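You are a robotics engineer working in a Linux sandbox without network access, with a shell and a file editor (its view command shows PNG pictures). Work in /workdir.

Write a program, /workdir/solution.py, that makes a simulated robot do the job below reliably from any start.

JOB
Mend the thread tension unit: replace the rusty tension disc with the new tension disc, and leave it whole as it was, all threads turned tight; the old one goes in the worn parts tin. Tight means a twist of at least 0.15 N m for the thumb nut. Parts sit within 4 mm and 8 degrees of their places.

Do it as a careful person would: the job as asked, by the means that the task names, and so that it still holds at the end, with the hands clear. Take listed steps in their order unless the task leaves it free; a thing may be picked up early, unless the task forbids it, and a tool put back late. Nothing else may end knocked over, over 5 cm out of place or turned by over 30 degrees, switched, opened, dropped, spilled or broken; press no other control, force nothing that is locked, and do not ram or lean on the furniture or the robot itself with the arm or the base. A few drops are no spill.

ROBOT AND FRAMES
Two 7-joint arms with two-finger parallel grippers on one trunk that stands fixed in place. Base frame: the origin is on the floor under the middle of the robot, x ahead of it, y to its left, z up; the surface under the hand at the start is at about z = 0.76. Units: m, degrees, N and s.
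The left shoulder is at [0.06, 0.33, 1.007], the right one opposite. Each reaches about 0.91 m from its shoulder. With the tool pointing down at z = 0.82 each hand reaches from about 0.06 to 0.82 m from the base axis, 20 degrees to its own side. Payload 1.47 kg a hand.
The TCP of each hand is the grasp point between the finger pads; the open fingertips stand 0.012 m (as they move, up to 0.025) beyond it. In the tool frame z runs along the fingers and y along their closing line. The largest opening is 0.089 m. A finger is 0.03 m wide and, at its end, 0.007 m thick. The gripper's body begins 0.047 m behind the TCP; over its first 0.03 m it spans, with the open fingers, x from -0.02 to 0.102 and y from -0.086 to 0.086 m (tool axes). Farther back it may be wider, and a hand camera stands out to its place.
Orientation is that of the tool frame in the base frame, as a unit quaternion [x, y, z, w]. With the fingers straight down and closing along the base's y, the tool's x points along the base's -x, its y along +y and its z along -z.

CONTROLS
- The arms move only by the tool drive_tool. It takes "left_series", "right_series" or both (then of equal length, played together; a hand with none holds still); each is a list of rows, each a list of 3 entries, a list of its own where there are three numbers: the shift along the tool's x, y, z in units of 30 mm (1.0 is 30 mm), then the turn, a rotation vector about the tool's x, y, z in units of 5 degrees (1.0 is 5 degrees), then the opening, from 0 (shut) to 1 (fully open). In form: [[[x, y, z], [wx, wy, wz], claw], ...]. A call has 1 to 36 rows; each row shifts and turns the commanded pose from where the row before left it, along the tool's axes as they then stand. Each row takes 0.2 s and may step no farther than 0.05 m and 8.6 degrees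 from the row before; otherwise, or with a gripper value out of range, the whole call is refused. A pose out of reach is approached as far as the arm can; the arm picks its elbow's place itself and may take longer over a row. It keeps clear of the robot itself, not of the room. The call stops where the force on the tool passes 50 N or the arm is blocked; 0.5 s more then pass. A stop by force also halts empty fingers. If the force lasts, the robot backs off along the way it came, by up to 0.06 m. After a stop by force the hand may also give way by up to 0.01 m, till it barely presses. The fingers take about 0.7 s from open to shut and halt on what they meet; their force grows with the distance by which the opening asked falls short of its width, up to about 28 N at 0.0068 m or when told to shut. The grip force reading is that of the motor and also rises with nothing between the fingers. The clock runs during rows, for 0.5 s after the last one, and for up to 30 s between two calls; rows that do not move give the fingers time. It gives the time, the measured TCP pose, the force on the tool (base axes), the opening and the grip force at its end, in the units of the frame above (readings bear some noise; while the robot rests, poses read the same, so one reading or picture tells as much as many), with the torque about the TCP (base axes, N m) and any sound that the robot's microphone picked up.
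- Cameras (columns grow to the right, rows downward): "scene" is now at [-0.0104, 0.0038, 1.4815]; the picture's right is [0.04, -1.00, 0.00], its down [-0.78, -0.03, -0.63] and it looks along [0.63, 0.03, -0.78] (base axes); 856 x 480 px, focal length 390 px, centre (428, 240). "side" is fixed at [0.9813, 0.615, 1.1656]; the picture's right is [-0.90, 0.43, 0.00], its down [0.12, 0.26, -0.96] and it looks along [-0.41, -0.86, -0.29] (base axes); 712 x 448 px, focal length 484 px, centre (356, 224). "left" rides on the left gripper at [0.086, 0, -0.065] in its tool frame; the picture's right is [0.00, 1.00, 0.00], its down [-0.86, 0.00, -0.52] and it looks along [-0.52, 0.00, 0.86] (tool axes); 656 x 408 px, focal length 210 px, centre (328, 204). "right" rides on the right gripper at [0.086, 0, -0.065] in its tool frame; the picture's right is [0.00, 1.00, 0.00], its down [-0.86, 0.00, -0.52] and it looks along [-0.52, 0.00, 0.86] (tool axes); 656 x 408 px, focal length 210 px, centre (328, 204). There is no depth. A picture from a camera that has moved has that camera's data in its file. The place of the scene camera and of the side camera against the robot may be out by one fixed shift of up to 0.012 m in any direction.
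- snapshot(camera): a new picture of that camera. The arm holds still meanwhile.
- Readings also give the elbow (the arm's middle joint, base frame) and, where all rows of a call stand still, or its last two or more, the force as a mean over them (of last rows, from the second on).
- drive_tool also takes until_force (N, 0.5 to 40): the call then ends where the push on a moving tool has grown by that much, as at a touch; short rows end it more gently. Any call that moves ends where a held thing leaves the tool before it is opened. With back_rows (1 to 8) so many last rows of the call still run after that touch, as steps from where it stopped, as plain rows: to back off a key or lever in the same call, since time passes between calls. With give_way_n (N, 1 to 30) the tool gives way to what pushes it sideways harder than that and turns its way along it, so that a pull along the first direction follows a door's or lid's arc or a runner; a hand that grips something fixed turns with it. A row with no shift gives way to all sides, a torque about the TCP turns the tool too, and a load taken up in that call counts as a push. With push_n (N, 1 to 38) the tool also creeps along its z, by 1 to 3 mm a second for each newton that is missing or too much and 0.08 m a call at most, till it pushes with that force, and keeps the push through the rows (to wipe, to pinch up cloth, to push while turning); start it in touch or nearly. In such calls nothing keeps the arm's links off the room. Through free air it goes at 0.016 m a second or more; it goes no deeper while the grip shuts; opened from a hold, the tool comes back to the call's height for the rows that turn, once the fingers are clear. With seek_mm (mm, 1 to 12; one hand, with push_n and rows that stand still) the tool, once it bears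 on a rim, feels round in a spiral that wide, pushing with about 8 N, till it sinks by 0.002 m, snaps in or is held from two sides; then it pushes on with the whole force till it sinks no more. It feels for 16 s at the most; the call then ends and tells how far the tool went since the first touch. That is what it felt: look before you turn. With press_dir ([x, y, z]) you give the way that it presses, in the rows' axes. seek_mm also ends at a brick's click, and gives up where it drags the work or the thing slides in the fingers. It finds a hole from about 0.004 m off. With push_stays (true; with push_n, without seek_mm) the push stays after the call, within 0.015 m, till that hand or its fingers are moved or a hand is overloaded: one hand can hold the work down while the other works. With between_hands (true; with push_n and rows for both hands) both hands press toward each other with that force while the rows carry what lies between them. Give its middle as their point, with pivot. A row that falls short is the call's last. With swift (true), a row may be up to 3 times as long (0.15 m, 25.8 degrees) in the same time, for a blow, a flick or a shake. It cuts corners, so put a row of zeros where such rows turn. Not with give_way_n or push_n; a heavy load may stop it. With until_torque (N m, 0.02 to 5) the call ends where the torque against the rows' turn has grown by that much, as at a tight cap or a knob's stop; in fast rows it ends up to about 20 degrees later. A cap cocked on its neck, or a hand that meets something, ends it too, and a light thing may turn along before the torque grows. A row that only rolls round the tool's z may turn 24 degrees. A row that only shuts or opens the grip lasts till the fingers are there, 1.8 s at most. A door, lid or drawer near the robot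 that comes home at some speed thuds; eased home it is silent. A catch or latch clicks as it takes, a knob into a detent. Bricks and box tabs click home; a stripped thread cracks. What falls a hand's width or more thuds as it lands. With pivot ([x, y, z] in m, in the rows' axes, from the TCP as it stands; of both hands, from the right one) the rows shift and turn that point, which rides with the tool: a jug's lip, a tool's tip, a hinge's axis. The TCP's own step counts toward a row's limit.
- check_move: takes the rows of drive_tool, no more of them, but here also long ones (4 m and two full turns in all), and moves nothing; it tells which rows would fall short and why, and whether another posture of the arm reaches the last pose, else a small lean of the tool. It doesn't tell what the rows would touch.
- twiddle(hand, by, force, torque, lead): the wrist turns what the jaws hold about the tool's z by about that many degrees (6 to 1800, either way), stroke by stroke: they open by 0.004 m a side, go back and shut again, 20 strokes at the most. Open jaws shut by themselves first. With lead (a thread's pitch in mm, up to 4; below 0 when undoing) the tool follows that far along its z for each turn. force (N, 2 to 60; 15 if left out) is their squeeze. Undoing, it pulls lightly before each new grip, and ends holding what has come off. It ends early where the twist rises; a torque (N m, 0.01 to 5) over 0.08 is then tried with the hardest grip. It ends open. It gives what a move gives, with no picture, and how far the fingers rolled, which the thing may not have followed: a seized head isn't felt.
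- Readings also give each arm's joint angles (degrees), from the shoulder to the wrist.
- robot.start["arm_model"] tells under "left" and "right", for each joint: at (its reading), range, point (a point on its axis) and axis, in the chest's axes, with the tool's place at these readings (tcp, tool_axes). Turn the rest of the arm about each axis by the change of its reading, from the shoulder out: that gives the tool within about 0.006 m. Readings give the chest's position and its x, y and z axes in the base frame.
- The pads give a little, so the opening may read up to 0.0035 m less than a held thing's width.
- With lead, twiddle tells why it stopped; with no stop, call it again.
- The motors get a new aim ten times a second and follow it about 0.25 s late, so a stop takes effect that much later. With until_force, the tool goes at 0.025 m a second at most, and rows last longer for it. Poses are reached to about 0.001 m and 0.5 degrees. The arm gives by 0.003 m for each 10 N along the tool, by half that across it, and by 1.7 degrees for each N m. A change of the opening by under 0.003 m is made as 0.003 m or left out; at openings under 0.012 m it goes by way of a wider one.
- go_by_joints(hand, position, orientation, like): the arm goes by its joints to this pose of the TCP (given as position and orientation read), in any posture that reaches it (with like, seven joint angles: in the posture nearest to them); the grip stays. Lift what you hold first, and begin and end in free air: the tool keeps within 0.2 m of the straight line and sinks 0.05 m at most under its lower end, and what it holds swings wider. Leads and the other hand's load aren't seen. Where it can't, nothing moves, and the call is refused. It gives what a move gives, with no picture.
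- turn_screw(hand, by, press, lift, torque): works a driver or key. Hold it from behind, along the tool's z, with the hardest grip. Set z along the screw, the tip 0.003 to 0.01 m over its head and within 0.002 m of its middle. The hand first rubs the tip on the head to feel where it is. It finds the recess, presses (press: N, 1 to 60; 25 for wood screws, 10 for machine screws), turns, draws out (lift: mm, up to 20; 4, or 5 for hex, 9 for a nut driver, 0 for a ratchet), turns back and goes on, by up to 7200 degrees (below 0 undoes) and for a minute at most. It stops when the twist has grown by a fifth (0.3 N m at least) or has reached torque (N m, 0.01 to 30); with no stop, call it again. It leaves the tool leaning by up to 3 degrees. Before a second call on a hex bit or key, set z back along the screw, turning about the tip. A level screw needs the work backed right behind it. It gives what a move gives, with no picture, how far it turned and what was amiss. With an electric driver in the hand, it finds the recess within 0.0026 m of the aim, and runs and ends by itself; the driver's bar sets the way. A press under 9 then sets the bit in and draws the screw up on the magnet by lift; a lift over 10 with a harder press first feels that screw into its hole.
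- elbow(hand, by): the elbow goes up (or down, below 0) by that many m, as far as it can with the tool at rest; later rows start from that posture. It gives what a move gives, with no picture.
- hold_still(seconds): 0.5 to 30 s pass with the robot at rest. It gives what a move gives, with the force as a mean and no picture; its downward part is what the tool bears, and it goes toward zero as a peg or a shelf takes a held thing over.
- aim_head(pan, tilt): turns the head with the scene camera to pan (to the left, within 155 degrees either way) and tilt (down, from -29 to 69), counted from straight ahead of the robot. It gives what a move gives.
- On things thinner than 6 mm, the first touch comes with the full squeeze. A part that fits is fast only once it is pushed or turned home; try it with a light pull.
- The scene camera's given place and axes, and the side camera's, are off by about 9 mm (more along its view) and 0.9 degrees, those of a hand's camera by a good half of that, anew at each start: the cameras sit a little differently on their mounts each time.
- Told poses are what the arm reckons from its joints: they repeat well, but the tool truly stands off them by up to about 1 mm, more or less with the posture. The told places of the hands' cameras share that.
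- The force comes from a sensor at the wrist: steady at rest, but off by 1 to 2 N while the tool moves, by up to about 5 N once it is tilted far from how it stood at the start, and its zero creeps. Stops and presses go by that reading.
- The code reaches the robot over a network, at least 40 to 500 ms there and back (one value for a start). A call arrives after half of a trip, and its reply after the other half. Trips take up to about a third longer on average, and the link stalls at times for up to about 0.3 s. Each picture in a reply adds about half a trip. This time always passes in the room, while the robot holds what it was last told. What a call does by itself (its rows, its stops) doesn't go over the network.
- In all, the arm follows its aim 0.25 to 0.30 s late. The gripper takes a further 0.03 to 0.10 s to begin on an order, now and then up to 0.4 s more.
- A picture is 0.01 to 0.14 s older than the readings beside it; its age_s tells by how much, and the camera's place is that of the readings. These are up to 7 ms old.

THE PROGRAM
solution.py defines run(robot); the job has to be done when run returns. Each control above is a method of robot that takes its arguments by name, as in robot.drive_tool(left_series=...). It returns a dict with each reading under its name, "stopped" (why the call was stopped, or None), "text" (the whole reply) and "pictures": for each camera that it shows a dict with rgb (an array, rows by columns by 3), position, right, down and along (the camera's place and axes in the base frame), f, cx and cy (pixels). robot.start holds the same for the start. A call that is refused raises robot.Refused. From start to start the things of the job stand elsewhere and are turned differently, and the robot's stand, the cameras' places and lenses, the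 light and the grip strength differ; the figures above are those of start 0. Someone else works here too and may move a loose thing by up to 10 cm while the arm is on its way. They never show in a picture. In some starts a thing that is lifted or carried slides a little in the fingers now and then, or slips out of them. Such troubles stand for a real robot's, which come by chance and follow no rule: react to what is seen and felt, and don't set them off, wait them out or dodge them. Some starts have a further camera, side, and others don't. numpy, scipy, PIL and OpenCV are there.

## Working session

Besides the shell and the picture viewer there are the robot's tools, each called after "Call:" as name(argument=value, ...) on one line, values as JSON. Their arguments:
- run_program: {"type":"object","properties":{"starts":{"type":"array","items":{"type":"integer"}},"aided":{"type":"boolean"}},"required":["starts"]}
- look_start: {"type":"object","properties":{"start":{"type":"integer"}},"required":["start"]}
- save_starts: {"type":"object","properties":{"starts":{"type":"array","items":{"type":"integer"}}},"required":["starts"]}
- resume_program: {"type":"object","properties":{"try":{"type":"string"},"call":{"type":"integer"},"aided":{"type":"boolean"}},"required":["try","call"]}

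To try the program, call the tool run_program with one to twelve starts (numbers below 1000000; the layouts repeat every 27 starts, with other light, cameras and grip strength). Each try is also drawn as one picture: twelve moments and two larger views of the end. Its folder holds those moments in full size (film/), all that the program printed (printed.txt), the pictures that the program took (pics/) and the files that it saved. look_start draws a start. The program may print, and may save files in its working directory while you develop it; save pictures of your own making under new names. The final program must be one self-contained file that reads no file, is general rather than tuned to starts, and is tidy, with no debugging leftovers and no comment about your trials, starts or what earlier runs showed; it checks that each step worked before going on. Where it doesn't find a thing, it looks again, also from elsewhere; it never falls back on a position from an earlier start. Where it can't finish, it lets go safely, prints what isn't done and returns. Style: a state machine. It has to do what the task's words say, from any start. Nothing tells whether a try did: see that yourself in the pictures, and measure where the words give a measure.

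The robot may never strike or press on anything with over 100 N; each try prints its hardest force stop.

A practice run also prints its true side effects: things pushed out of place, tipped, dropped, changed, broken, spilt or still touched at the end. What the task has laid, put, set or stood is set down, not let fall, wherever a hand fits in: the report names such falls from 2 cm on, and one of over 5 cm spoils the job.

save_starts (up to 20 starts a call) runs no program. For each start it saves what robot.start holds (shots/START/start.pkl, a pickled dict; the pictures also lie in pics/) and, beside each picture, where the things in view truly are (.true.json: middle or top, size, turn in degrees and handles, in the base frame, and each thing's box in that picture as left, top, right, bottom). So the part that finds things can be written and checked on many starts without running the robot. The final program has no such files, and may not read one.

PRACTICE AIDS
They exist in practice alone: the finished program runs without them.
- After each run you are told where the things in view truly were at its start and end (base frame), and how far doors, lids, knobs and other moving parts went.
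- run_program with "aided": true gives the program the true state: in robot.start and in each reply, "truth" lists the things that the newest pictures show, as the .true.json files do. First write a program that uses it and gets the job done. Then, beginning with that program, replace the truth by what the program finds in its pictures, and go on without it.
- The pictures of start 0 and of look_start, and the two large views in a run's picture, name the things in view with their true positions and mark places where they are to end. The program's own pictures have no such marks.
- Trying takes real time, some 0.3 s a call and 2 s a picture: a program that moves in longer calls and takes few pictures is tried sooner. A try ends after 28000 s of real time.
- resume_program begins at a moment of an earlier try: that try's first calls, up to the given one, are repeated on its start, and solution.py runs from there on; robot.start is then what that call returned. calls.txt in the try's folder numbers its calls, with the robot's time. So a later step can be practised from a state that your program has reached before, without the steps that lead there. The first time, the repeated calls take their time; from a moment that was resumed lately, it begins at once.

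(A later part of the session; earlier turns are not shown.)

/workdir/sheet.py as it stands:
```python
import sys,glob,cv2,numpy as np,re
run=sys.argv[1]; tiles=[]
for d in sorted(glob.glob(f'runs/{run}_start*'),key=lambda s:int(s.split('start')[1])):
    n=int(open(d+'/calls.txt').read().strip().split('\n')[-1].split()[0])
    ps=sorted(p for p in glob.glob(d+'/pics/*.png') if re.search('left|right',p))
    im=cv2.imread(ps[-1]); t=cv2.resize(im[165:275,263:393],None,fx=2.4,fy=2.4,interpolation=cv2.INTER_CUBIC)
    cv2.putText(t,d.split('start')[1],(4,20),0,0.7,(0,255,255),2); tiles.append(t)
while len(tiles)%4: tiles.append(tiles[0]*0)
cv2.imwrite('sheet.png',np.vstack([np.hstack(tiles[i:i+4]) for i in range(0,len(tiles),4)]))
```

Call:
run_program(starts=[148,149,150,151,152,153,154,155,156,157,158,159])

```text
start 148: the program ran to its end; ended at 431 s after 192 calls; force stops 0; side effects: none; picture: runs/040_start148/film.png
truly, at the start (base frame, m): tension block middle [0.578, -0.062, 0.796], turned -116.0 degrees; new tension disc middle [0.587, -0.29, 0.764], turned -94.0 degrees; brass pressure disc middle [0.578, -0.062, 0.803], turned -116.0 degrees; tension spring middle [0.578, -0.062, 0.812], turned -116.0 degrees; thumb nut middle [0.578, -0.062, 0.83], turned -116.0 degrees; rusty tension disc middle [0.578, -0.062, 0.795], turned -116.0 degrees; worn parts tin top [0.577, 0.083, 0.764], turned -116.0 degrees; worn parts tin middle [0.577, 0.083, 0.771], turned -116.0 degrees; felt offcut middle [0.688, 0.09, 0.765], turned -20.0 degrees; scrap tray middle [0.7, 0.09, 0.775], turned -90.0 degrees; felt offcut middle [0.715, 0.124, 0.765], turned -90.0 degrees; felt offcut middle [0.712, 0.056, 0.765], turned 50.0 degrees
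truly, at the end (base frame, m): tension block middle [0.578, -0.062, 0.796], turned -116.0 degrees; new tension disc middle [0.578, -0.062, 0.795], turned -100.0 degrees; brass pressure disc middle [0.578, -0.062, 0.803], turned -110.0 degrees; tension spring middle [0.578, -0.061, 0.812], turned -103.0 degrees; thumb nut middle [0.578, -0.062, 0.83], turned -103.0 degrees; rusty tension disc middle [0.579, 0.083, 0.768], turned -116.0 degrees; worn parts tin top [0.577, 0.083, 0.764], turned -116.0 degrees; worn parts tin middle [0.577, 0.083, 0.771], turned -116.0 degrees; felt offcut middle [0.712, 0.056, 0.765], turned 50.0 degrees; felt offcut middle [0.688, 0.09, 0.765], turned -20.0 degrees; scrap tray middle [0.7, 0.09, 0.775], turned -90.0 degrees; felt offcut middle [0.715, 0.124, 0.765], turned -90.0 degrees; speed slider middle [0.895, -0.1, 0.983], slid to 0.0 (shut 0.0, open 0.04); stitch length dial middle [0.894, -0.249, 0.978], turned to -20.0 degrees (shut -60.0, open 60.0); reverse button middle [0.9, 0.017, 0.978], slid to -0.0 (shut 0.0, open 0.003)
truly, parts that move: stitch length dial turns from -60 (shut) to 60 (open) degrees: -20 at the start, -20 to -20 on the way, -20 at the end; stitch pattern dial turns from -60 (shut) to 60 (open) degrees: -60 at the start, -60 to -60 on the way, -60 at the end; bobbin winder shaft turns from 0 (shut) to 360 (open) degrees: 0 at the start, 0 to 0 on the way, 0 at the end; bobbin winder lever slides from 0 (shut) to 20 (open) mm: -0 at the start, -0 to -0 on the way, -0 at the end; handwheel turns from 0 (shut) to 360 (open) degrees: -0 at the start, -0 to -0 on the way, -0 at the end; speed slider slides from 0 (shut) to 40 (open) mm: 0 at the start, 0 to 0 on the way, 0 at the end; power switch slides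 from 0 (shut) to 22 (open) mm: 0 at the start, 0 to 0 on the way, 0 at the end; reverse button slides from 0 (shut) to 3 (open) mm: -0 at the start, -0 to -0 on the way, -0 at the end
The tension unit is mended.

start 149: the program ran to its end; ended at 452 s after 205 calls; force stops 0; side effects: none; picture: runs/040_start149/film.png
truly, at the start (base frame, m): tension block middle [0.629, -0.172, 0.796], turned -137.0 degrees; new tension disc middle [0.754, -0.08, 0.764], turned 116.0 degrees; brass pressure disc middle [0.629, -0.172, 0.803], turned -137.0 degrees; tension spring middle [0.629, -0.172, 0.812], turned -137.0 degrees; thumb nut middle [0.629, -0.172, 0.83], turned -137.0 degrees; rusty tension disc middle [0.629, -0.172, 0.795], turned -137.0 degrees; worn parts tin top [0.559, -0.008, 0.764], turned -77.0 degrees; worn parts tin middle [0.559, -0.008, 0.771], turned -77.0 degrees; felt offcut middle [0.688, 0.09, 0.765], turned -20.0 degrees; scrap tray middle [0.7, 0.09, 0.775], turned -90.0 degrees; felt offcut middle [0.712, 0.056, 0.765], turned 50.0 degrees; felt offcut middle [0.715, 0.124, 0.765], turned -90.0 degrees
truly, at the end (base frame, m): tension block middle [0.629, -0.172, 0.796], turned -138.0 degrees; new tension disc middle [0.629, -0.171, 0.795], turned 85.0 degrees; brass pressure disc middle [0.629, -0.172, 0.803], turned -134.0 degrees; tension spring middle [0.628, -0.171, 0.812], turned -135.0 degrees; thumb nut middle [0.629, -0.172, 0.83], turned -102.0 degrees; rusty tension disc middle [0.562, -0.008, 0.768], turned -92.0 degrees; worn parts tin top [0.559, -0.008, 0.764], turned -77.0 degrees; worn parts tin middle [0.559, -0.008, 0.771], turned -77.0 degrees; stitch length dial middle [0.894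, -0.249, 0.978], turned to -20.0 degrees (shut -60.0, open 60.0); speed slider middle [0.895, -0.1, 0.983], slid to 0.0 (shut 0.0, open 0.04); stitch pattern dial middle [0.894, -0.249, 0.895], turned to -60.0 degrees (shut -60.0, open 60.0); power switch middle [0.855, -0.239, 0.796], slid to 0.0 (shut 0.0, open 0.022); felt offcut middle [0.712, 0.056, 0.765], turned 50.0 degrees; felt offcut middle [0.688, 0.09, 0.765], turned -20.0 degrees; scrap tray middle [0.7, 0.09, 0.775], turned -90.0 degrees; bobbin winder lever middle [0.937, -0.208, 1.043], slid to -0.0 (shut 0.0, open 0.02)
truly, parts that move: stitch length dial turns from -60 (shut) to 60 (open) degrees: -20 at the start, -20 to -20 on the way, -20 at the end; stitch pattern dial turns from -60 (shut) to 60 (open) degrees: -60 at the start, -60 to -60 on the way, -60 at the end; bobbin winder shaft turns from 0 (shut) to 360 (open) degrees: 0 at the start, 0 to 0 on the way, 0 at the end; bobbin winder lever slides from 0 (shut) to 20 (open) mm: -0 at the start, -0 to -0 on the way, -0 at the end; handwheel turns from 0 (shut) to 360 (open) degrees: -0 at the start, -0 to -0 on the way, -0 at the end; power switch slides from 0 (shut) to 22 (open) mm: 0 at the start, 0 to 0 on the way, 0 at the end; speed slider slides from 0 (shut) to 40 (open) mm: 0 at the start, 0 to 0 on the way, 0 at the end; accessory drawer slides from 0 (shut) to 65 (open) mm: 0 at the start, 0 to 0 on the way, 0 at the end
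The tension unit is mended.

start 150: the program ran to its end; ended at 432 s after 200 calls; force stops 0; side effects: none; picture: runs/040_start150/film.png
truly, at the start (base frame, m): tension block middle [0.52, 0.035, 0.796], turned -61.0 degrees; new tension disc middle [0.529, -0.153, 0.764], turned 140.0 degrees; brass pressure disc middle [0.52, 0.035, 0.803], turned -61.0 degrees; tension spring middle [0.52, 0.035, 0.812], turned -61.0 degrees; thumb nut middle [0.52, 0.035, 0.83], turned -61.0 degrees; rusty tension disc middle [0.52, 0.035, 0.795], turned -61.0 degrees; worn parts tin top [0.545, 0.174, 0.764], turned -96.0 degrees; worn parts tin middle [0.545, 0.174, 0.771], turned -96.0 degrees; stitch length dial middle [0.844, -0.149, 0.978], turned to -20.0 degrees (shut -60.0, open 60.0)
truly, at the end (base frame, m): tension block middle [0.519, 0.035, 0.796], turned -62.0 degrees; new tension disc middle [0.519, 0.035, 0.795], turned 145.0 degrees; brass pressure disc middle [0.519, 0.035, 0.803], turned -49.0 degrees; tension spring middle [0.519, 0.035, 0.812], turned -72.0 degrees; thumb nut middle [0.519, 0.035, 0.83], turned -166.0 degrees; rusty tension disc middle [0.547, 0.174, 0.768], turned -74.0 degrees; worn parts tin top [0.545, 0.174, 0.764], turned -96.0 degrees; worn parts tin middle [0.545, 0.174, 0.771], turned -96.0 degrees; felt offcut middle [0.638, 0.19, 0.765], turned -20.0 degrees; scrap tray middle [0.65, 0.19, 0.775], turned -90.0 degrees; felt offcut middle [0.662, 0.156, 0.765], turned 50.0 degrees; felt offcut middle [0.665, 0.224, 0.765], turned -90.0 degrees; reverse button middle [0.85, 0.117, 0.978], slid to -0.0 (shut 0.0, open 0.003); start stop button middle [0.85, 0.117, 0.942], slid to -0.0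 (shut 0.0, open 0.003); bobbin cover middle [0.823, 0.11, 0.829], slid to 0.0 (shut 0.0, open 0.034)
truly, parts that move: stitch length dial turns from -60 (shut) to 60 (open) degrees: -20 at the start, -20 to -20 on the way, -20 at the end; reverse button slides from 0 (shut) to 3 (open) mm: -0 at the start, -0 to -0 on the way, -0 at the end; start stop button slides from 0 (shut) to 3 (open) mm: -0 at the start, -0 to -0 on the way, -0 at the end; bobbin cover slides from 0 (shut) to 34 (open) mm: 0 at the start, 0 to 0 on the way, 0 at the end; needle bar slides from 0 (shut) to 28 (open) mm: 0.1 at the start, 0.1 to 0.1 on the way, 0.1 at the end; speed slider slides from 0 (shut) to 40 (open) mm: 0 at the start, 0 to 0 on the way, 0 at the end; accessory drawer slides from 0 (shut) to 65 (open) mm: 0 at the start, 0 to 0 on the way, 0 at the end; power switch slides from 0 (shut) to 22 (open) mm: 0 at the start, 0 to 0 on the way, 0 at the end
PUT_ASIDE: the pressure disc is not in the fingers
The tension unit is mended.

start 151: the program ran to its end; ended at 377 s after 190 calls; force stops 0; side effects: none; picture: runs/040_start151/film.png
truly, at the start (base frame, m): tension block middle [0.73, -0.166, 0.796], turned -76.0 degrees; new tension disc middle [0.622, -0.297, 0.764], turned 152.0 degrees; brass pressure disc middle [0.73, -0.166, 0.803], turned -76.0 degrees; tension spring middle [0.73, -0.166, 0.812], turned -76.0 degrees; thumb nut middle [0.73, -0.166, 0.83], turned -76.0 degrees; rusty tension disc middle [0.73, -0.166, 0.795], turned -76.0 degrees; worn parts tin top [0.594, 0.036, 0.764], turned -89.0 degrees; worn parts tin middle [0.594, 0.036, 0.771], turned -89.0 degrees
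truly, at the end (base frame, m): tension block middle [0.73, -0.164, 0.796], turned -77.0 degrees; new tension disc middle [0.73, -0.164, 0.795], turned 135.0 degrees; brass pressure disc middle [0.731, -0.165, 0.803], turned -80.0 degrees; tension spring middle [0.73, -0.164, 0.812], turned -71.0 degrees; thumb nut middle [0.73, -0.164, 0.83], turned -12.0 degrees; rusty tension disc middle [0.595, 0.036, 0.768], turned -49.0 degrees; worn parts tin top [0.594, 0.036, 0.764], turned -89.0 degrees; speed slider middle [0.945, -0.15, 0.983], slid to 0.0 (shut 0.0, open 0.04); worn parts tin middle [0.594, 0.036, 0.771], turned -89.0 degrees; stitch length dial middle [0.944, -0.299, 0.978], turned to -20.0 degrees (shut -60.0, open 60.0); felt offcut middle [0.762, 0.006, 0.765], turned 50.0 degrees; felt offcut middle [0.738, 0.04, 0.765], turned -20.0 degrees; scrap tray middle [0.75, 0.04, 0.775], turned -90.0 degrees; stitch pattern dial middle [0.944, -0.299, 0.895], turned to -60.0 degrees (shut -60.0, open 60.0); reverse button middle [0.95, -0.033, 0.978], slid to -0.0 (shut 0.0, open 0.003); power switch middle [0.905, -0.289, 0.796], slid to 0.0 (shut 0.0, open 0.022)
truly, parts that move: stitch length dial turns from -60 (shut) to 60 (open) degrees: -20 at the start, -20 to -20 on the way, -20 at the end; stitch pattern dial turns from -60 (shut) to 60 (open) degrees: -60 at the start, -60 to -60 on the way, -60 at the end; bobbin winder lever slides from 0 (shut) to 20 (open) mm: -0 at the start, -0 to -0 on the way, -0 at the end; speed slider slides from 0 (shut) to 40 (open) mm: 0 at the start, 0 to 0 on the way, 0 at the end; bobbin winder shaft turns from 0 (shut) to 360 (open) degrees: 0 at the start, 0 to 0 on the way, 0 at the end; reverse button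 slides from 0 (shut) to 3 (open) mm: -0 at the start, -0 to -0 on the way, -0 at the end; start stop button slides from 0 (shut) to 3 (open) mm: -0 at the start, -0 to -0 on the way, -0 at the end; accessory drawer slides from 0 (shut) to 65 (open) mm: 0 at the start, 0 to 0 on the way, 0 at the end
The tension unit is mended.

start 152: the program ran to its end; ended at 436 s after 193 calls; force stops 0; side effects: none; picture: runs/040_start152/film.png
truly, at the start (base frame, m): tension block middle [0.654, -0.149, 0.796], turned -92.0 degrees; new tension disc middle [0.519, 0.065, 0.764], turned -138.0 degrees; brass pressure disc middle [0.654, -0.149, 0.803], turned -92.0 degrees; tension spring middle [0.654, -0.149, 0.812], turned -92.0 degrees; thumb nut middle [0.654, -0.149, 0.83], turned -92.0 degrees; rusty tension disc middle [0.654, -0.149, 0.795], turned -92.0 degrees; worn parts tin top [0.635, -0.003, 0.764], turned -140.0 degrees; worn parts tin middle [0.635, -0.003, 0.771], turned -140.0 degrees
truly, at the end (base frame, m): tension block middle [0.652, -0.15, 0.796], turned -92.0 degrees; new tension disc middle [0.652, -0.149, 0.795], turned -178.0 degrees; brass pressure disc middle [0.652, -0.149, 0.803], turned -99.0 degrees; tension spring middle [0.652, -0.15, 0.812], turned -90.0 degrees; thumb nut middle [0.652, -0.15, 0.83], turned -44.0 degrees; rusty tension disc middle [0.635, -0.004, 0.768], turned -102.0 degrees; worn parts tin top [0.635, -0.003, 0.764], turned -140.0 degrees; worn parts tin middle [0.635, -0.003, 0.771], turned -140.0 degrees; stitch length dial middle [0.894, -0.199, 0.978], turned to -20.0 degrees (shut -60.0, open 60.0); stitch pattern dial middle [0.894, -0.199, 0.895], turned to -60.0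 degrees (shut -60.0, open 60.0); speed slider middle [0.895, -0.05, 0.983], slid to 0.0 (shut 0.0, open 0.04); power switch middle [0.855, -0.189, 0.796], slid to 0.0 (shut 0.0, open 0.022); bobbin winder lever middle [0.937, -0.158, 1.043], slid to -0.0 (shut 0.0, open 0.02); bobbin winder shaft middle [0.945, -0.21, 1.039], turned to 0.0 degrees (shut 0.0, open 360.0); felt offcut middle [0.712, 0.106, 0.765], turned 50.0 degrees; felt patch middle [0.82, -0.365, 0.761], turned -85.0 degrees
truly, parts that move: stitch length dial turns from -60 (shut) to 60 (open) degrees: -20 at the start, -20 to -20 on the way, -20 at the end; stitch pattern dial turns from -60 (shut) to 60 (open) degrees: -60 at the start, -60 to -60 on the way, -60 at the end; bobbin winder shaft turns from 0 (shut) to 360 (open) degrees: 0 at the start, 0 to 0 on the way, 0 at the end; handwheel turns from 0 (shut) to 360 (open) degrees: -0 at the start, -0 to -0 on the way, -0 at the end; bobbin winder lever slides from 0 (shut) to 20 (open) mm: -0 at the start, -0 to -0 on the way, -0 at the end; power switch slides from 0 (shut) to 22 (open) mm: 0 at the start, 0 to 0 on the way, 0 at the end; speed slider slides from 0 (shut) to 40 (open) mm: 0 at the start, 0 to 0 on the way, 0 at the end; accessory drawer slides from 0 (shut) to 65 (open) mm: 0 at the start, 0 to 0 on the way, 0 at the end
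The tension unit is mended.

start 153: the program ran to its end; ended at 436 s after 210 calls; force stops 0; side effects: none; picture: runs/040_start153/film.png
truly, at the start (base frame, m): tension block middle [0.681, 0.069, 0.796], turned -51.0 degrees; new tension disc middle [0.65, -0.057, 0.764], turned -133.0 degrees; brass pressure disc middle [0.681, 0.069, 0.803], turned -51.0 degrees; tension spring middle [0.681, 0.069, 0.812], turned -51.0 degrees; thumb nut middle [0.681, 0.069, 0.83], turned -51.0 degrees; rusty tension disc middle [0.681, 0.069, 0.795], turned -51.0 degrees; worn parts tin top [0.56, 0.116, 0.764], turned -80.0 degrees; worn parts tin middle [0.56, 0.116, 0.771], turned -80.0 degrees
truly, at the end (base frame, m): tension block middle [0.679, 0.07, 0.796], turned -51.0 degrees; new tension disc middle [0.679, 0.069, 0.795], turned -111.0 degrees; brass pressure disc middle [0.679, 0.069, 0.803], turned -52.0 degrees; tension spring middle [0.679, 0.069, 0.812], turned -64.0 degrees; thumb nut middle [0.679, 0.07, 0.83], turned -156.0 degrees; rusty tension disc middle [0.563, 0.115, 0.768], turned -66.0 degrees; worn parts tin top [0.56, 0.116, 0.764], turned -80.0 degrees; worn parts tin middle [0.56, 0.116, 0.771], turned -80.0 degrees; felt offcut middle [0.712, 0.206, 0.765], turned 50.0 degrees; felt offcut middle [0.688, 0.24, 0.765], turned -20.0 degrees; scrap tray middle [0.7, 0.24, 0.775], turned -90.0 degrees; felt offcut middle [0.715, 0.274, 0.765], turned -90.0 degrees; speed slider middle [0.895, 0.05, 0.983], slid to 0.0 (shut 0.0, open 0.04); reverse button middle [0.9, 0.167, 0.978], slid to -0.0 (shut 0.0, open 0.003); start stop button middle [0.9, 0.167, 0.942], slid to -0.0 (shut 0.0, open 0.003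); bobbin cover middle [0.873, 0.16, 0.829], slid to 0.0 (shut 0.0, open 0.034)
truly, parts that move: reverse button slides from 0 (shut) to 3 (open) mm: -0 at the start, -0 to -0 on the way, -0 at the end; start stop button slides from 0 (shut) to 3 (open) mm: -0 at the start, -0 to -0 on the way, -0 at the end; bobbin cover slides from 0 (shut) to 34 (open) mm: 0 at the start, 0 to 0 on the way, 0 at the end; speed slider slides from 0 (shut) to 40 (open) mm: 0 at the start, 0 to 0 on the way, 0 at the end; presser foot lever turns from 0 (shut) to 55 (open) degrees: -0 at the start, -0 to -0 on the way, -0 at the end; accessory drawer slides from 0 (shut) to 65 (open) mm: 0 at the start, 0 to 0 on the way, 0 at the end; power switch slides from 0 (shut) to 22 (open) mm: 0 at the start, 0 to 0 on the way, 0 at the end; stitch pattern dial turns from -60 (shut) to 60 (open) degrees: -60 at the start, -60 to -60 on the way, -60 at the end
TAKE_OFF: the rusty disc is not in the fingers
GRASP: the spring is not in the fingers
The tension unit is mended.

start 154: the program ran to its end; ended at 398 s after 191 calls; force stops 0; side effects: none; picture: runs/040_start154/film.png
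truly, at the start (base frame, m): tension block middle [0.61, -0.14, 0.796], turned -60.0 degrees; new tension disc middle [0.64, 0.006, 0.764], turned -115.0 degrees; brass pressure disc middle [0.61, -0.14, 0.803], turned -60.0 degrees; tension spring middle [0.61, -0.14, 0.812], turned -60.0 degrees; thumb nut middle [0.61, -0.14, 0.83], turned -60.0 degrees; rusty tension disc middle [0.61, -0.14, 0.795], turned -60.0 degrees; worn parts tin top [0.542, -0.003, 0.764], turned 4.0 degrees; worn parts tin middle [0.542, -0.003, 0.771], turned 4.0 degrees; felt offcut middle [0.688, 0.14, 0.765], turned -20.0 degrees; scrap tray middle [0.7, 0.14, 0.775], turned -90.0 degrees
truly, at the end (base frame, m): tension block middle [0.61, -0.14, 0.796], turned -61.0 degrees; new tension disc middle [0.61, -0.14, 0.795], turned -154.0 degrees; brass pressure disc middle [0.61, -0.14, 0.803], turned -62.0 degrees; tension spring middle [0.61, -0.141, 0.812], turned -58.0 degrees; thumb nut middle [0.61, -0.14, 0.83], turned -7.0 degrees; rusty tension disc middle [0.542, -0.003, 0.768], turned -85.0 degrees; worn parts tin top [0.542, -0.003, 0.764], turned 4.0 degrees; worn parts tin middle [0.542, -0.003, 0.771], turned 4.0 degrees; stitch length dial middle [0.894, -0.199, 0.978], turned to -20.0 degrees (shut -60.0, open 60.0); stitch pattern dial middle [0.894, -0.199, 0.895], turned to -60.0 degrees (shut -60.0, open 60.0); felt offcut middle [0.712, 0.106, 0.765], turned 50.0 degrees; bobbin winder lever middle [0.937, -0.158, 1.043], slid to -0.0 (shut 0.0, open 0.02); felt offcut middle [0.688, 0.14, 0.765], turned -20.0 degrees; scrap tray middle [0.7, 0.14, 0.775], turned -90.0 degrees; felt patch middle [0.82, -0.365, 0.761], turned -85.0 degrees
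truly, parts that move: stitch length dial turns from -60 (shut) to 60 (open) degrees: -20 at the start, -20 to -20 on the way, -20 at the end; stitch pattern dial turns from -60 (shut) to 60 (open) degrees: -60 at the start, -60 to -60 on the way, -60 at the end; handwheel turns from 0 (shut) to 360 (open) degrees: -0 at the start, -0 to -0 on the way, -0 at the end; bobbin winder lever slides from 0 (shut) to 20 (open) mm: -0 at the start, -0 to -0 on the way, -0 at the end; power switch slides from 0 (shut) to 22 (open) mm: 0 at the start, 0 to 0 on the way, 0 at the end; accessory drawer slides from 0 (shut) to 65 (open) mm: 0 at the start, 0 to 0 on the way, 0 at the end; bobbin cover slides from 0 (shut) to 34 (open) mm: 0 at the start, 0 to 0 on the way, 0 at the end; lint roller drum turns from 0 (shut) to 360 (open) degrees: 0 at the start, 0 to 0 on the way, 0 at the end
The tension unit is mended.

start 155: the program ran to its end; ended at 397 s after 186 calls; force stops 0; side effects: none; picture: runs/040_start155/film.png
truly, at the start (base frame, m): tension block middle [0.559, -0.028, 0.796], turned -78.0 degrees; new tension disc middle [0.536, -0.146, 0.764], turned 112.0 degrees; brass pressure disc middle [0.559, -0.028, 0.803], turned -78.0 degrees; tension spring middle [0.559, -0.028, 0.812], turned -78.0 degrees; thumb nut middle [0.559, -0.028, 0.83], turned -78.0 degrees; rusty tension disc middle [0.559, -0.028, 0.795], turned -78.0 degrees; worn parts tin top [0.529, 0.178, 0.764], turned -77.0 degrees; worn parts tin middle [0.529, 0.178, 0.771], turned -77.0 degrees; felt offcut middle [0.638, 0.19, 0.765], turned -20.0 degrees; scrap tray middle [0.65, 0.19, 0.775], turned -90.0 degrees; felt offcut middle [0.662, 0.156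, 0.765], turned 50.0 degrees; felt offcut middle [0.665, 0.224, 0.765], turned -90.0 degrees; stitch length dial middle [0.844, -0.149, 0.978], turned to -20.0 degrees (shut -60.0, open 60.0); reverse button middle [0.85, 0.117, 0.978], slid to -0.0 (shut 0.0, open 0.003); start stop button middle [0.85, 0.117, 0.942], slid to -0.0 (shut 0.0, open 0.003); stitch pattern dial middle [0.844, -0.149, 0.895], turned to -60.0 degrees (shut -60.0, open 60.0)
truly, at the end (base frame, m): tension block middle [0.557, -0.028, 0.796], turned -76.0 degrees; new tension disc middle [0.557, -0.027, 0.795], turned 99.0 degrees; brass pressure disc middle [0.557, -0.027, 0.803], turned -77.0 degrees; tension spring middle [0.556, -0.028, 0.812], turned -73.0 degrees; thumb nut middle [0.557, -0.028, 0.83], turned -38.0 degrees; rusty tension disc middle [0.53, 0.179, 0.768], turned -49.0 degrees; worn parts tin top [0.529, 0.178, 0.764], turned -77.0 degrees; worn parts tin middle [0.529, 0.178, 0.771], turned -77.0 degrees; stitch length dial middle [0.844, -0.149, 0.978], turned to -20.0 degrees (shut -60.0, open 60.0); speed slider middle [0.845, 0.0, 0.983], slid to 0.0 (shut 0.0, open 0.04); felt offcut middle [0.662, 0.156, 0.765], turned 50.0 degrees; stitch pattern dial middle [0.844, -0.149, 0.895], turned to -60.0 degrees (shut -60.0, open 60.0); power switch middle [0.805, -0.139, 0.796], slid to 0.0 (shut 0.0, open 0.022); felt offcut middle [0.638, 0.19, 0.765], turned -20.0 degrees; scrap tray middle [0.65, 0.19, 0.775], turned -90.0 degrees; bobbin winder lever middle [0.887, -0.108, 1.043], slid to -0.0 (shut 0.0, open 0.02)
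truly, parts that move: stitch length dial turns from -60 (shut) to 60 (open) degrees: -20 at the start, -20 to -20 on the way, -20 at the end; reverse button slides from 0 (shut) to 3 (open) mm: -0 at the start, -0 to -0 on the way, -0 at the end; start stop button slides from 0 (shut) to 3 (open) mm: -0 at the start, -0 to -0 on the way, -0 at the end; stitch pattern dial turns from -60 (shut) to 60 (open) degrees: -60 at the start, -60 to -60 on the way, -60 at the end; speed slider slides from 0 (shut) to 40 (open) mm: 0 at the start, 0 to 0 on the way, 0 at the end; power switch slides from 0 (shut) to 22 (open) mm: 0 at the start, 0 to 0 on the way, 0 at the end; handwheel turns from 0 (shut) to 360 (open) degrees: -0 at the start, -0 to -0 on the way, -0 at the end; bobbin winder lever slides from 0 (shut) to 20 (open) mm: -0 at the start, -0 to -0 on the way, -0 at the end
The tension unit is mended.

start 156: the program ran to its end; ended at 408 s after 190 calls; force stops 0; side effects: none; picture: runs/040_start156/film.png
truly, at the start (base frame, m): tension block middle [0.619, -0.07, 0.796], turned -147.0 degrees; new tension disc middle [0.505, -0.105, 0.764], turned 25.0 degrees; brass pressure disc middle [0.619, -0.07, 0.803], turned -147.0 degrees; tension spring middle [0.619, -0.07, 0.812], turned -147.0 degrees; thumb nut middle [0.619, -0.07, 0.83], turned -147.0 degrees; rusty tension disc middle [0.619, -0.07, 0.795], turned -147.0 degrees; worn parts tin top [0.455, 0.097, 0.764], turned 3.0 degrees; worn parts tin middle [0.455, 0.097, 0.771], turned 3.0 degrees; stitch length dial middle [0.794, -0.199, 0.978], turned to -20.0 degrees (shut -60.0, open 60.0); felt offcut middle [0.588, 0.14, 0.765], turned -20.0 degrees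; stitch pattern dial middle [0.794, -0.199, 0.895], turned to -60.0 degrees (shut -60.0, open 60.0); scrap tray middle [0.6, 0.14, 0.775], turned -90.0 degrees; felt offcut middle [0.612, 0.106, 0.765], turned 50.0 degrees; felt offcut middle [0.615, 0.174, 0.765], turned -90.0 degrees; power switch middle [0.755, -0.189, 0.796], slid to 0.0 (shut 0.0, open 0.022); felt patch middle [0.72, -0.365, 0.761], turned -85.0 degrees
truly, at the end (base frame, m): tension block middle [0.619, -0.07, 0.796], turned -147.0 degrees; new tension disc middle [0.619, -0.07, 0.795], turned -132.0 degrees; brass pressure disc middle [0.619, -0.07, 0.803], turned -145.0 degrees; tension spring middle [0.619, -0.07, 0.812], turned -143.0 degrees; thumb nut middle [0.619, -0.07, 0.83], turned -79.0 degrees; rusty tension disc middle [0.455, 0.096, 0.768], turned 6.0 degrees; worn parts tin top [0.455, 0.097, 0.764], turned 3.0 degrees; speed slider middle [0.795, -0.05, 0.983], slid to 0.0 (shut 0.0, open 0.04); stitch length dial middle [0.794, -0.199, 0.978], turned to -20.0 degrees (shut -60.0, open 60.0); bobbin winder lever middle [0.837, -0.158, 1.043], slid to -0.0 (shut 0.0, open 0.02); worn parts tin middle [0.455, 0.097, 0.771], turned 3.0 degrees; reverse button middle [0.8, 0.067, 0.978], slid to -0.0 (shut 0.0, open 0.003); bobbin winder shaft middle [0.845, -0.21, 1.039], turned to 0.0 degrees (shut 0.0, open 360.0); felt offcut middle [0.612, 0.106, 0.765], turned 50.0 degrees; start stop button middle [0.8, 0.067, 0.942], slid to -0.0 (shut 0.0, open 0.003); presser foot lever middle [0.82, 0.012, 0.909], turned to -0.0 degrees (shut 0.0, open 55.0)
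truly, parts that move: stitch length dial turns from -60 (shut) to 60 (open) degrees: -20 at the start, -20 to -20 on the way, -20 at the end; stitch pattern dial turns from -60 (shut) to 60 (open) degrees: -60 at the start, -60 to -60 on the way, -60 at the end; power switch slides from 0 (shut) to 22 (open) mm: 0 at the start, 0 to 0 on the way, 0 at the end; bobbin winder shaft turns from 0 (shut) to 360 (open) degrees: 0 at the start, 0 to 0 on the way, 0 at the end; bobbin winder lever slides from 0 (shut) to 20 (open) mm: -0 at the start, -0 to -0 on the way, -0 at the end; speed slider slides from 0 (shut) to 40 (open) mm: 0 at the start, 0 to 0 on the way, 0 at the end; handwheel turns from 0 (shut) to 360 (open) degrees: -0 at the start, -0 to -0 on the way, -0 at the end; presser foot lever turns from 0 (shut) to 55 (open) degrees: -0 at the start, -0 to -0 on the way, -0 at the end
The tension unit is mended.

start 157: the program ran to its end; ended at 437 s after 211 calls; force stops 0; side effects: none; picture: runs/040_start157/film.png
truly, at the start (base frame, m): tension block middle [0.709, -0.168, 0.796], turned -61.0 degrees; new tension disc middle [0.716, -0.04, 0.764], turned -90.0 degrees; brass pressure disc middle [0.709, -0.168, 0.803], turned -61.0 degrees; tension spring middle [0.709, -0.168, 0.812], turned -61.0 degrees; thumb nut middle [0.709, -0.168, 0.83], turned -61.0 degrees; rusty tension disc middle [0.709, -0.168, 0.795], turned -61.0 degrees; worn parts tin top [0.578, 0.048, 0.764], turned -73.0 degrees; worn parts tin middle [0.578, 0.048, 0.771], turned -73.0 degrees; felt offcut middle [0.688, 0.09, 0.765], turned -20.0 degrees; scrap tray middle [0.7, 0.09, 0.775], turned -90.0 degrees
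truly, at the end (base frame, m): tension block middle [0.708, -0.168, 0.796], turned -62.0 degrees; new tension disc middle [0.708, -0.169, 0.795], turned -116.0 degrees; brass pressure disc middle [0.709, -0.168, 0.803], turned -64.0 degrees; tension spring middle [0.708, -0.167, 0.812], turned -46.0 degrees; thumb nut middle [0.708, -0.168, 0.83], turned 1.0 degrees; rusty tension disc middle [0.58, 0.05, 0.768], turned -12.0 degrees; worn parts tin top [0.578, 0.048, 0.764], turned -73.0 degrees; stitch length dial middle [0.894, -0.249, 0.978], turned to -20.0 degrees (shut -60.0, open 60.0); speed slider middle [0.895, -0.1, 0.983], slid to 0.0 (shut 0.0, open 0.04); stitch pattern dial middle [0.894, -0.249, 0.895], turned to -60.0 degrees (shut -60.0, open 60.0); power switch middle [0.855, -0.239, 0.796], slid to 0.0 (shut 0.0, open 0.022); bobbin winder lever middle [0.937, -0.208, 1.043], slid to -0.0 (shut 0.0, open 0.02); worn parts tin middle [0.578, 0.048, 0.771], turned -73.0 degrees; bobbin winder shaft middle [0.945, -0.26, 1.039], turned to 0.0 degrees (shut 0.0, open 360.0); felt offcut middle [0.712, 0.056, 0.765], turned 50.0 degrees; reverse button middle [0.9, 0.017, 0.978], slid to -0.0 (shut 0.0, open 0.003)
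truly, parts that move: stitch length dial turns from -60 (shut) to 60 (open) degrees: -20 at the start, -20 to -20 on the way, -20 at the end; stitch pattern dial turns from -60 (shut) to 60 (open) degrees: -60 at the start, -60 to -60 on the way, -60 at the end; bobbin winder shaft turns from 0 (shut) to 360 (open) degrees: 0 at the start, 0 to 0 on the way, 0 at the end; bobbin winder lever slides from 0 (shut) to 20 (open) mm: -0 at the start, -0 to -0 on the way, -0 at the end; handwheel turns from 0 (shut) to 360 (open) degrees: -0 at the start, -0 to -0 on the way, -0 at the end; power switch slides from 0 (shut) to 22 (open) mm: 0 at the start, 0 to 0 on the way, 0 at the end; speed slider slides from 0 (shut) to 40 (open) mm: 0 at the start, 0 to 0 on the way, 0 at the end; presser foot lever turns from 0 (shut) to 55 (open) degrees: -0 at the start, -0 to -0 on the way, -0 at the end
PUT_ASIDE: the spring is not in the fingers
The tension unit is mended.

start 158: the program ran to its end; ended at 403 s after 194 calls; force stops 0; side effects: none; picture: runs/040_start158/film.png
truly, at the start (base frame, m): tension block middle [0.654, -0.054, 0.796], turned -160.0 degrees; new tension disc middle [0.697, -0.259, 0.764], turned -132.0 degrees; brass pressure disc middle [0.654, -0.054, 0.803], turned -160.0 degrees; tension spring middle [0.654, -0.054, 0.812], turned -160.0 degrees; thumb nut middle [0.654, -0.054, 0.83], turned -160.0 degrees; rusty tension disc middle [0.654, -0.054, 0.795], turned -160.0 degrees; worn parts tin top [0.622, 0.111, 0.764], turned -53.0 degrees; worn parts tin middle [0.622, 0.111, 0.771], turned -53.0 degrees; scrap tray middle [0.75, 0.09, 0.775], turned -90.0 degrees; felt offcut middle [0.765, 0.124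, 0.765], turned -90.0 degrees
truly, at the end (base frame, m): tension block middle [0.652, -0.055, 0.796], turned -158.0 degrees; new tension disc middle [0.652, -0.055, 0.795], turned -134.0 degrees; brass pressure disc middle [0.652, -0.055, 0.803], turned -156.0 degrees; tension spring middle [0.651, -0.054, 0.812], turned -156.0 degrees; thumb nut middle [0.652, -0.055, 0.83], turned -128.0 degrees; rusty tension disc middle [0.623, 0.113, 0.768], turned 124.0 degrees; worn parts tin top [0.622, 0.111, 0.764], turned -53.0 degrees; worn parts tin middle [0.622, 0.111, 0.771], turned -53.0 degrees; felt offcut middle [0.762, 0.056, 0.765], turned 50.0 degrees; felt offcut middle [0.738, 0.09, 0.765], turned -20.0 degrees; scrap tray middle [0.75, 0.09, 0.775], turned -90.0 degrees; felt offcut middle [0.765, 0.124, 0.765], turned -90.0 degrees; speed slider middle [0.945, -0.1, 0.983], slid to 0.0 (shut 0.0, open 0.04); reverse button middle [0.95, 0.017, 0.978], slid to -0.0 (shut 0.0, open 0.003); stitch length dial middle [0.944, -0.249, 0.978], turned to -20.0 degrees (shut -60.0, open 60.0); start stop button middle [0.95, 0.017, 0.942], slid to -0.0 (shut 0.0, open 0.003)
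truly, parts that move: stitch length dial turns from -60 (shut) to 60 (open) degrees: -20 at the start, -20 to -20 on the way, -20 at the end; stitch pattern dial turns from -60 (shut) to 60 (open) degrees: -60 at the start, -60 to -60 on the way, -60 at the end; speed slider slides from 0 (shut) to 40 (open) mm: 0 at the start, 0 to 0 on the way, 0 at the end; reverse button slides from 0 (shut) to 3 (open) mm: -0 at the start, -0 to -0 on the way, -0 at the end; start stop button slides from 0 (shut) to 3 (open) mm: -0 at the start, -0 to -0 on the way, -0 at the end; bobbin cover slides from 0 (shut) to 34 (open) mm: 0 at the start, 0 to 0 on the way, 0 at the end; presser foot lever turns from 0 (shut) to 55 (open) degrees: -0 at the start, -0 to -0 on the way, -0 at the end; accessory drawer slides from 0 (shut) to 65 (open) mm: 0 at the start, 0 to 0 on the way, 0 at the end
The tension unit is mended.

start 159: the program ran to its end; ended at 483 s after 236 calls; force stops 0; side effects: none; picture: runs/040_start159/film.png
truly, at the start (base frame, m): tension block middle [0.639, -0.015, 0.796], turned -124.0 degrees; new tension disc middle [0.519, -0.05, 0.764], turned -65.0 degrees; brass pressure disc middle [0.639, -0.015, 0.803], turned -124.0 degrees; tension spring middle [0.639, -0.015, 0.812], turned -124.0 degrees; thumb nut middle [0.639, -0.015, 0.83], turned -124.0 degrees; rusty tension disc middle [0.639, -0.015, 0.795], turned -124.0 degrees; worn parts tin top [0.476, 0.103, 0.764], turned -99.0 degrees; worn parts tin middle [0.476, 0.103, 0.771], turned -99.0 degrees; felt offcut middle [0.588, 0.14, 0.765], turned -20.0 degrees; felt offcut middle [0.615, 0.174, 0.765], turned -90.0 degrees; scrap tray middle [0.6,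 0.14, 0.775], turned -90.0 degrees; felt offcut middle [0.612, 0.106, 0.765], turned 50.0 degrees; reverse button middle [0.8, 0.067, 0.978], slid to -0.0 (shut 0.0, open 0.003); start stop button middle [0.8, 0.067, 0.942], slid to -0.0 (shut 0.0, open 0.003); bobbin cover middle [0.773, 0.06, 0.829], slid to 0.0 (shut 0.0, open 0.034); needle bar middle [0.845, 0.059, 0.902], slid to 0.0001 (shut 0.0, open 0.028)
truly, at the end (base frame, m): tension block middle [0.639, -0.016, 0.796], turned -124.0 degrees; new tension disc middle [0.639, -0.016, 0.795], turned -96.0 degrees; brass pressure disc middle [0.639, -0.015, 0.803], turned -113.0 degrees; tension spring middle [0.638, -0.016, 0.812], turned -125.0 degrees; thumb nut middle [0.639, -0.016, 0.83], turned -69.0 degrees; rusty tension disc middle [0.478, 0.103, 0.768], turned -99.0 degrees; worn parts tin top [0.476, 0.103, 0.764], turned -99.0 degrees; stitch length dial middle [0.794, -0.199, 0.978], turned to -20.0 degrees (shut -60.0, open 60.0); reverse button middle [0.8, 0.067, 0.978], slid to -0.0 (shut 0.0, open 0.003); worn parts tin middle [0.476, 0.103, 0.771], turned -99.0 degrees; start stop button middle [0.8, 0.067, 0.942], slid to -0.0 (shut 0.0, open 0.003); stitch pattern dial middle [0.794, -0.199, 0.895], turned to -60.0 degrees (shut -60.0, open 60.0); felt offcut middle [0.612, 0.106, 0.765], turned 50.0 degrees; presser foot lever middle [0.82, 0.012, 0.909], turned to -0.0 degrees (shut 0.0, open 55.0); bobbin winder lever middle [0.837, -0.158, 1.043], slid to -0.0 (shut 0.0, open 0.02); bobbin cover middle [0.773, 0.06, 0.829], slid to 0.0 (shut 0.0, open 0.034)
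truly, parts that move: reverse button slides from 0 (shut) to 3 (open) mm: -0 at the start, -0 to -0 on the way, -0 at the end; start stop button slides from 0 (shut) to 3 (open) mm: -0 at the start, -0 to -0 on the way, -0 at the end; bobbin cover slides from 0 (shut) to 34 (open) mm: 0 at the start, 0 to 0 on the way, 0 at the end; needle bar slides from 0 (shut) to 28 (open) mm: 0.1 at the start, 0.1 to 0.1 on the way, 0.1 at the end; speed slider slides from 0 (shut) to 40 (open) mm: 0 at the start, 0 to 0 on the way, 0 at the end; stitch length dial turns from -60 (shut) to 60 (open) degrees: -20 at the start, -20 to -20 on the way, -20 at the end; bobbin winder shaft turns from 0 (shut) to 360 (open) degrees: 0 at the start, 0 to 0 on the way, 0 at the end; handwheel turns from 0 (shut) to 360 (open) degrees: -0 at the start, -0 to -0 on the way, -0 at the end
FIT: the pressure disc is not in the fingers
GRASP: the thumb nut is not in the fingers
The tension unit is mended.
```

```bash
cd /workdir && python3 sheet.py 040 && diff solution.py solution_v4.py && echo same; grep -n "open(\|truth\|log(\|pickle" solution.py; awk 'length>120' solution.py | wc -l; for d in runs/036_start* runs/040_start*; do echo "$(basename $d): $(grep -v mended $d/printed.txt | tr '\n' ';')"; done | grep ';'
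```

```text
same
142:        self.tone = np.log(rgb)
228:        return np.exp(np.log(sectors).mean(axis=-1)), pixels + 6 * normals
0
036_start142: FIT: the pressure disc is not in the fingers;
040_start150: PUT_ASIDE: the pressure disc is not in the fingers;
040_start153: TAKE_OFF: the rusty disc is not in the fingers;GRASP: the spring is not in the fingers;
040_start157: PUT_ASIDE: the spring is not in the fingers;
040_start159: FIT: the pressure disc is not in the fingers;GRASP: the thumb nut is not in the fingers;
```

View /workdir/sheet.png

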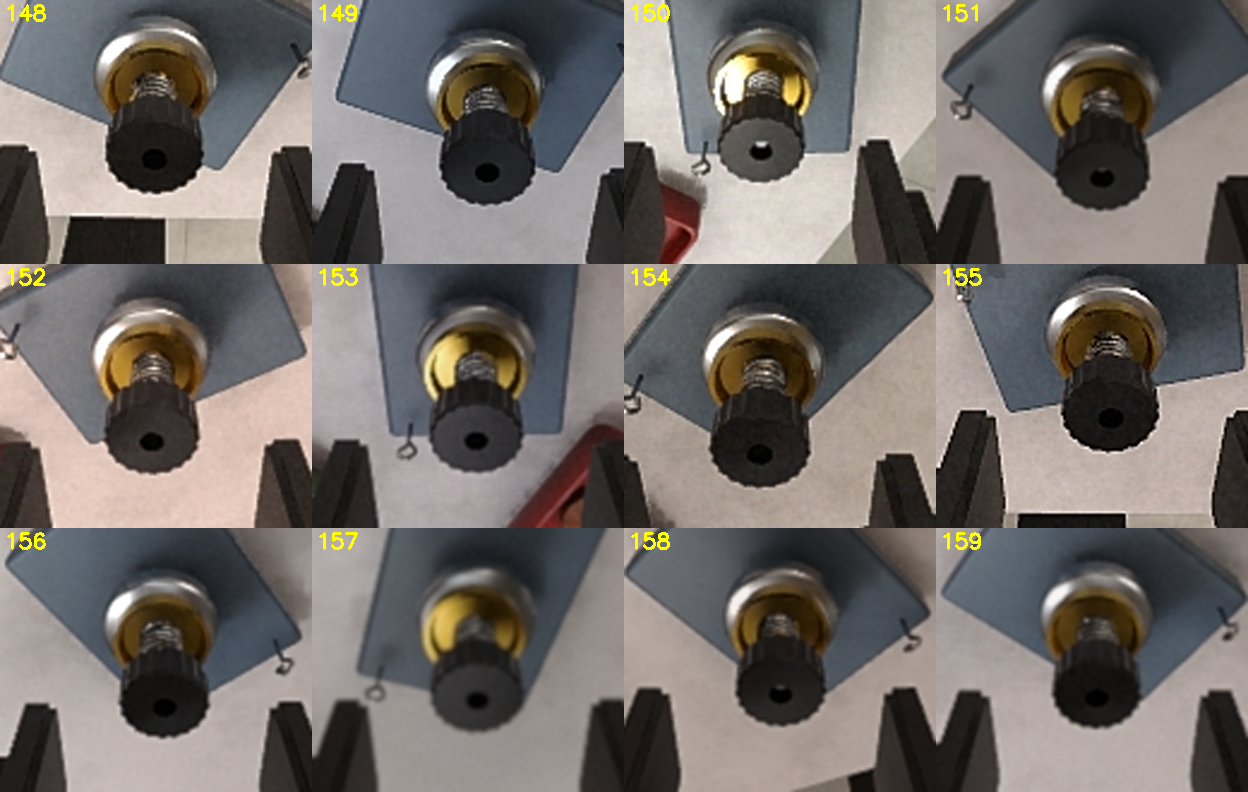

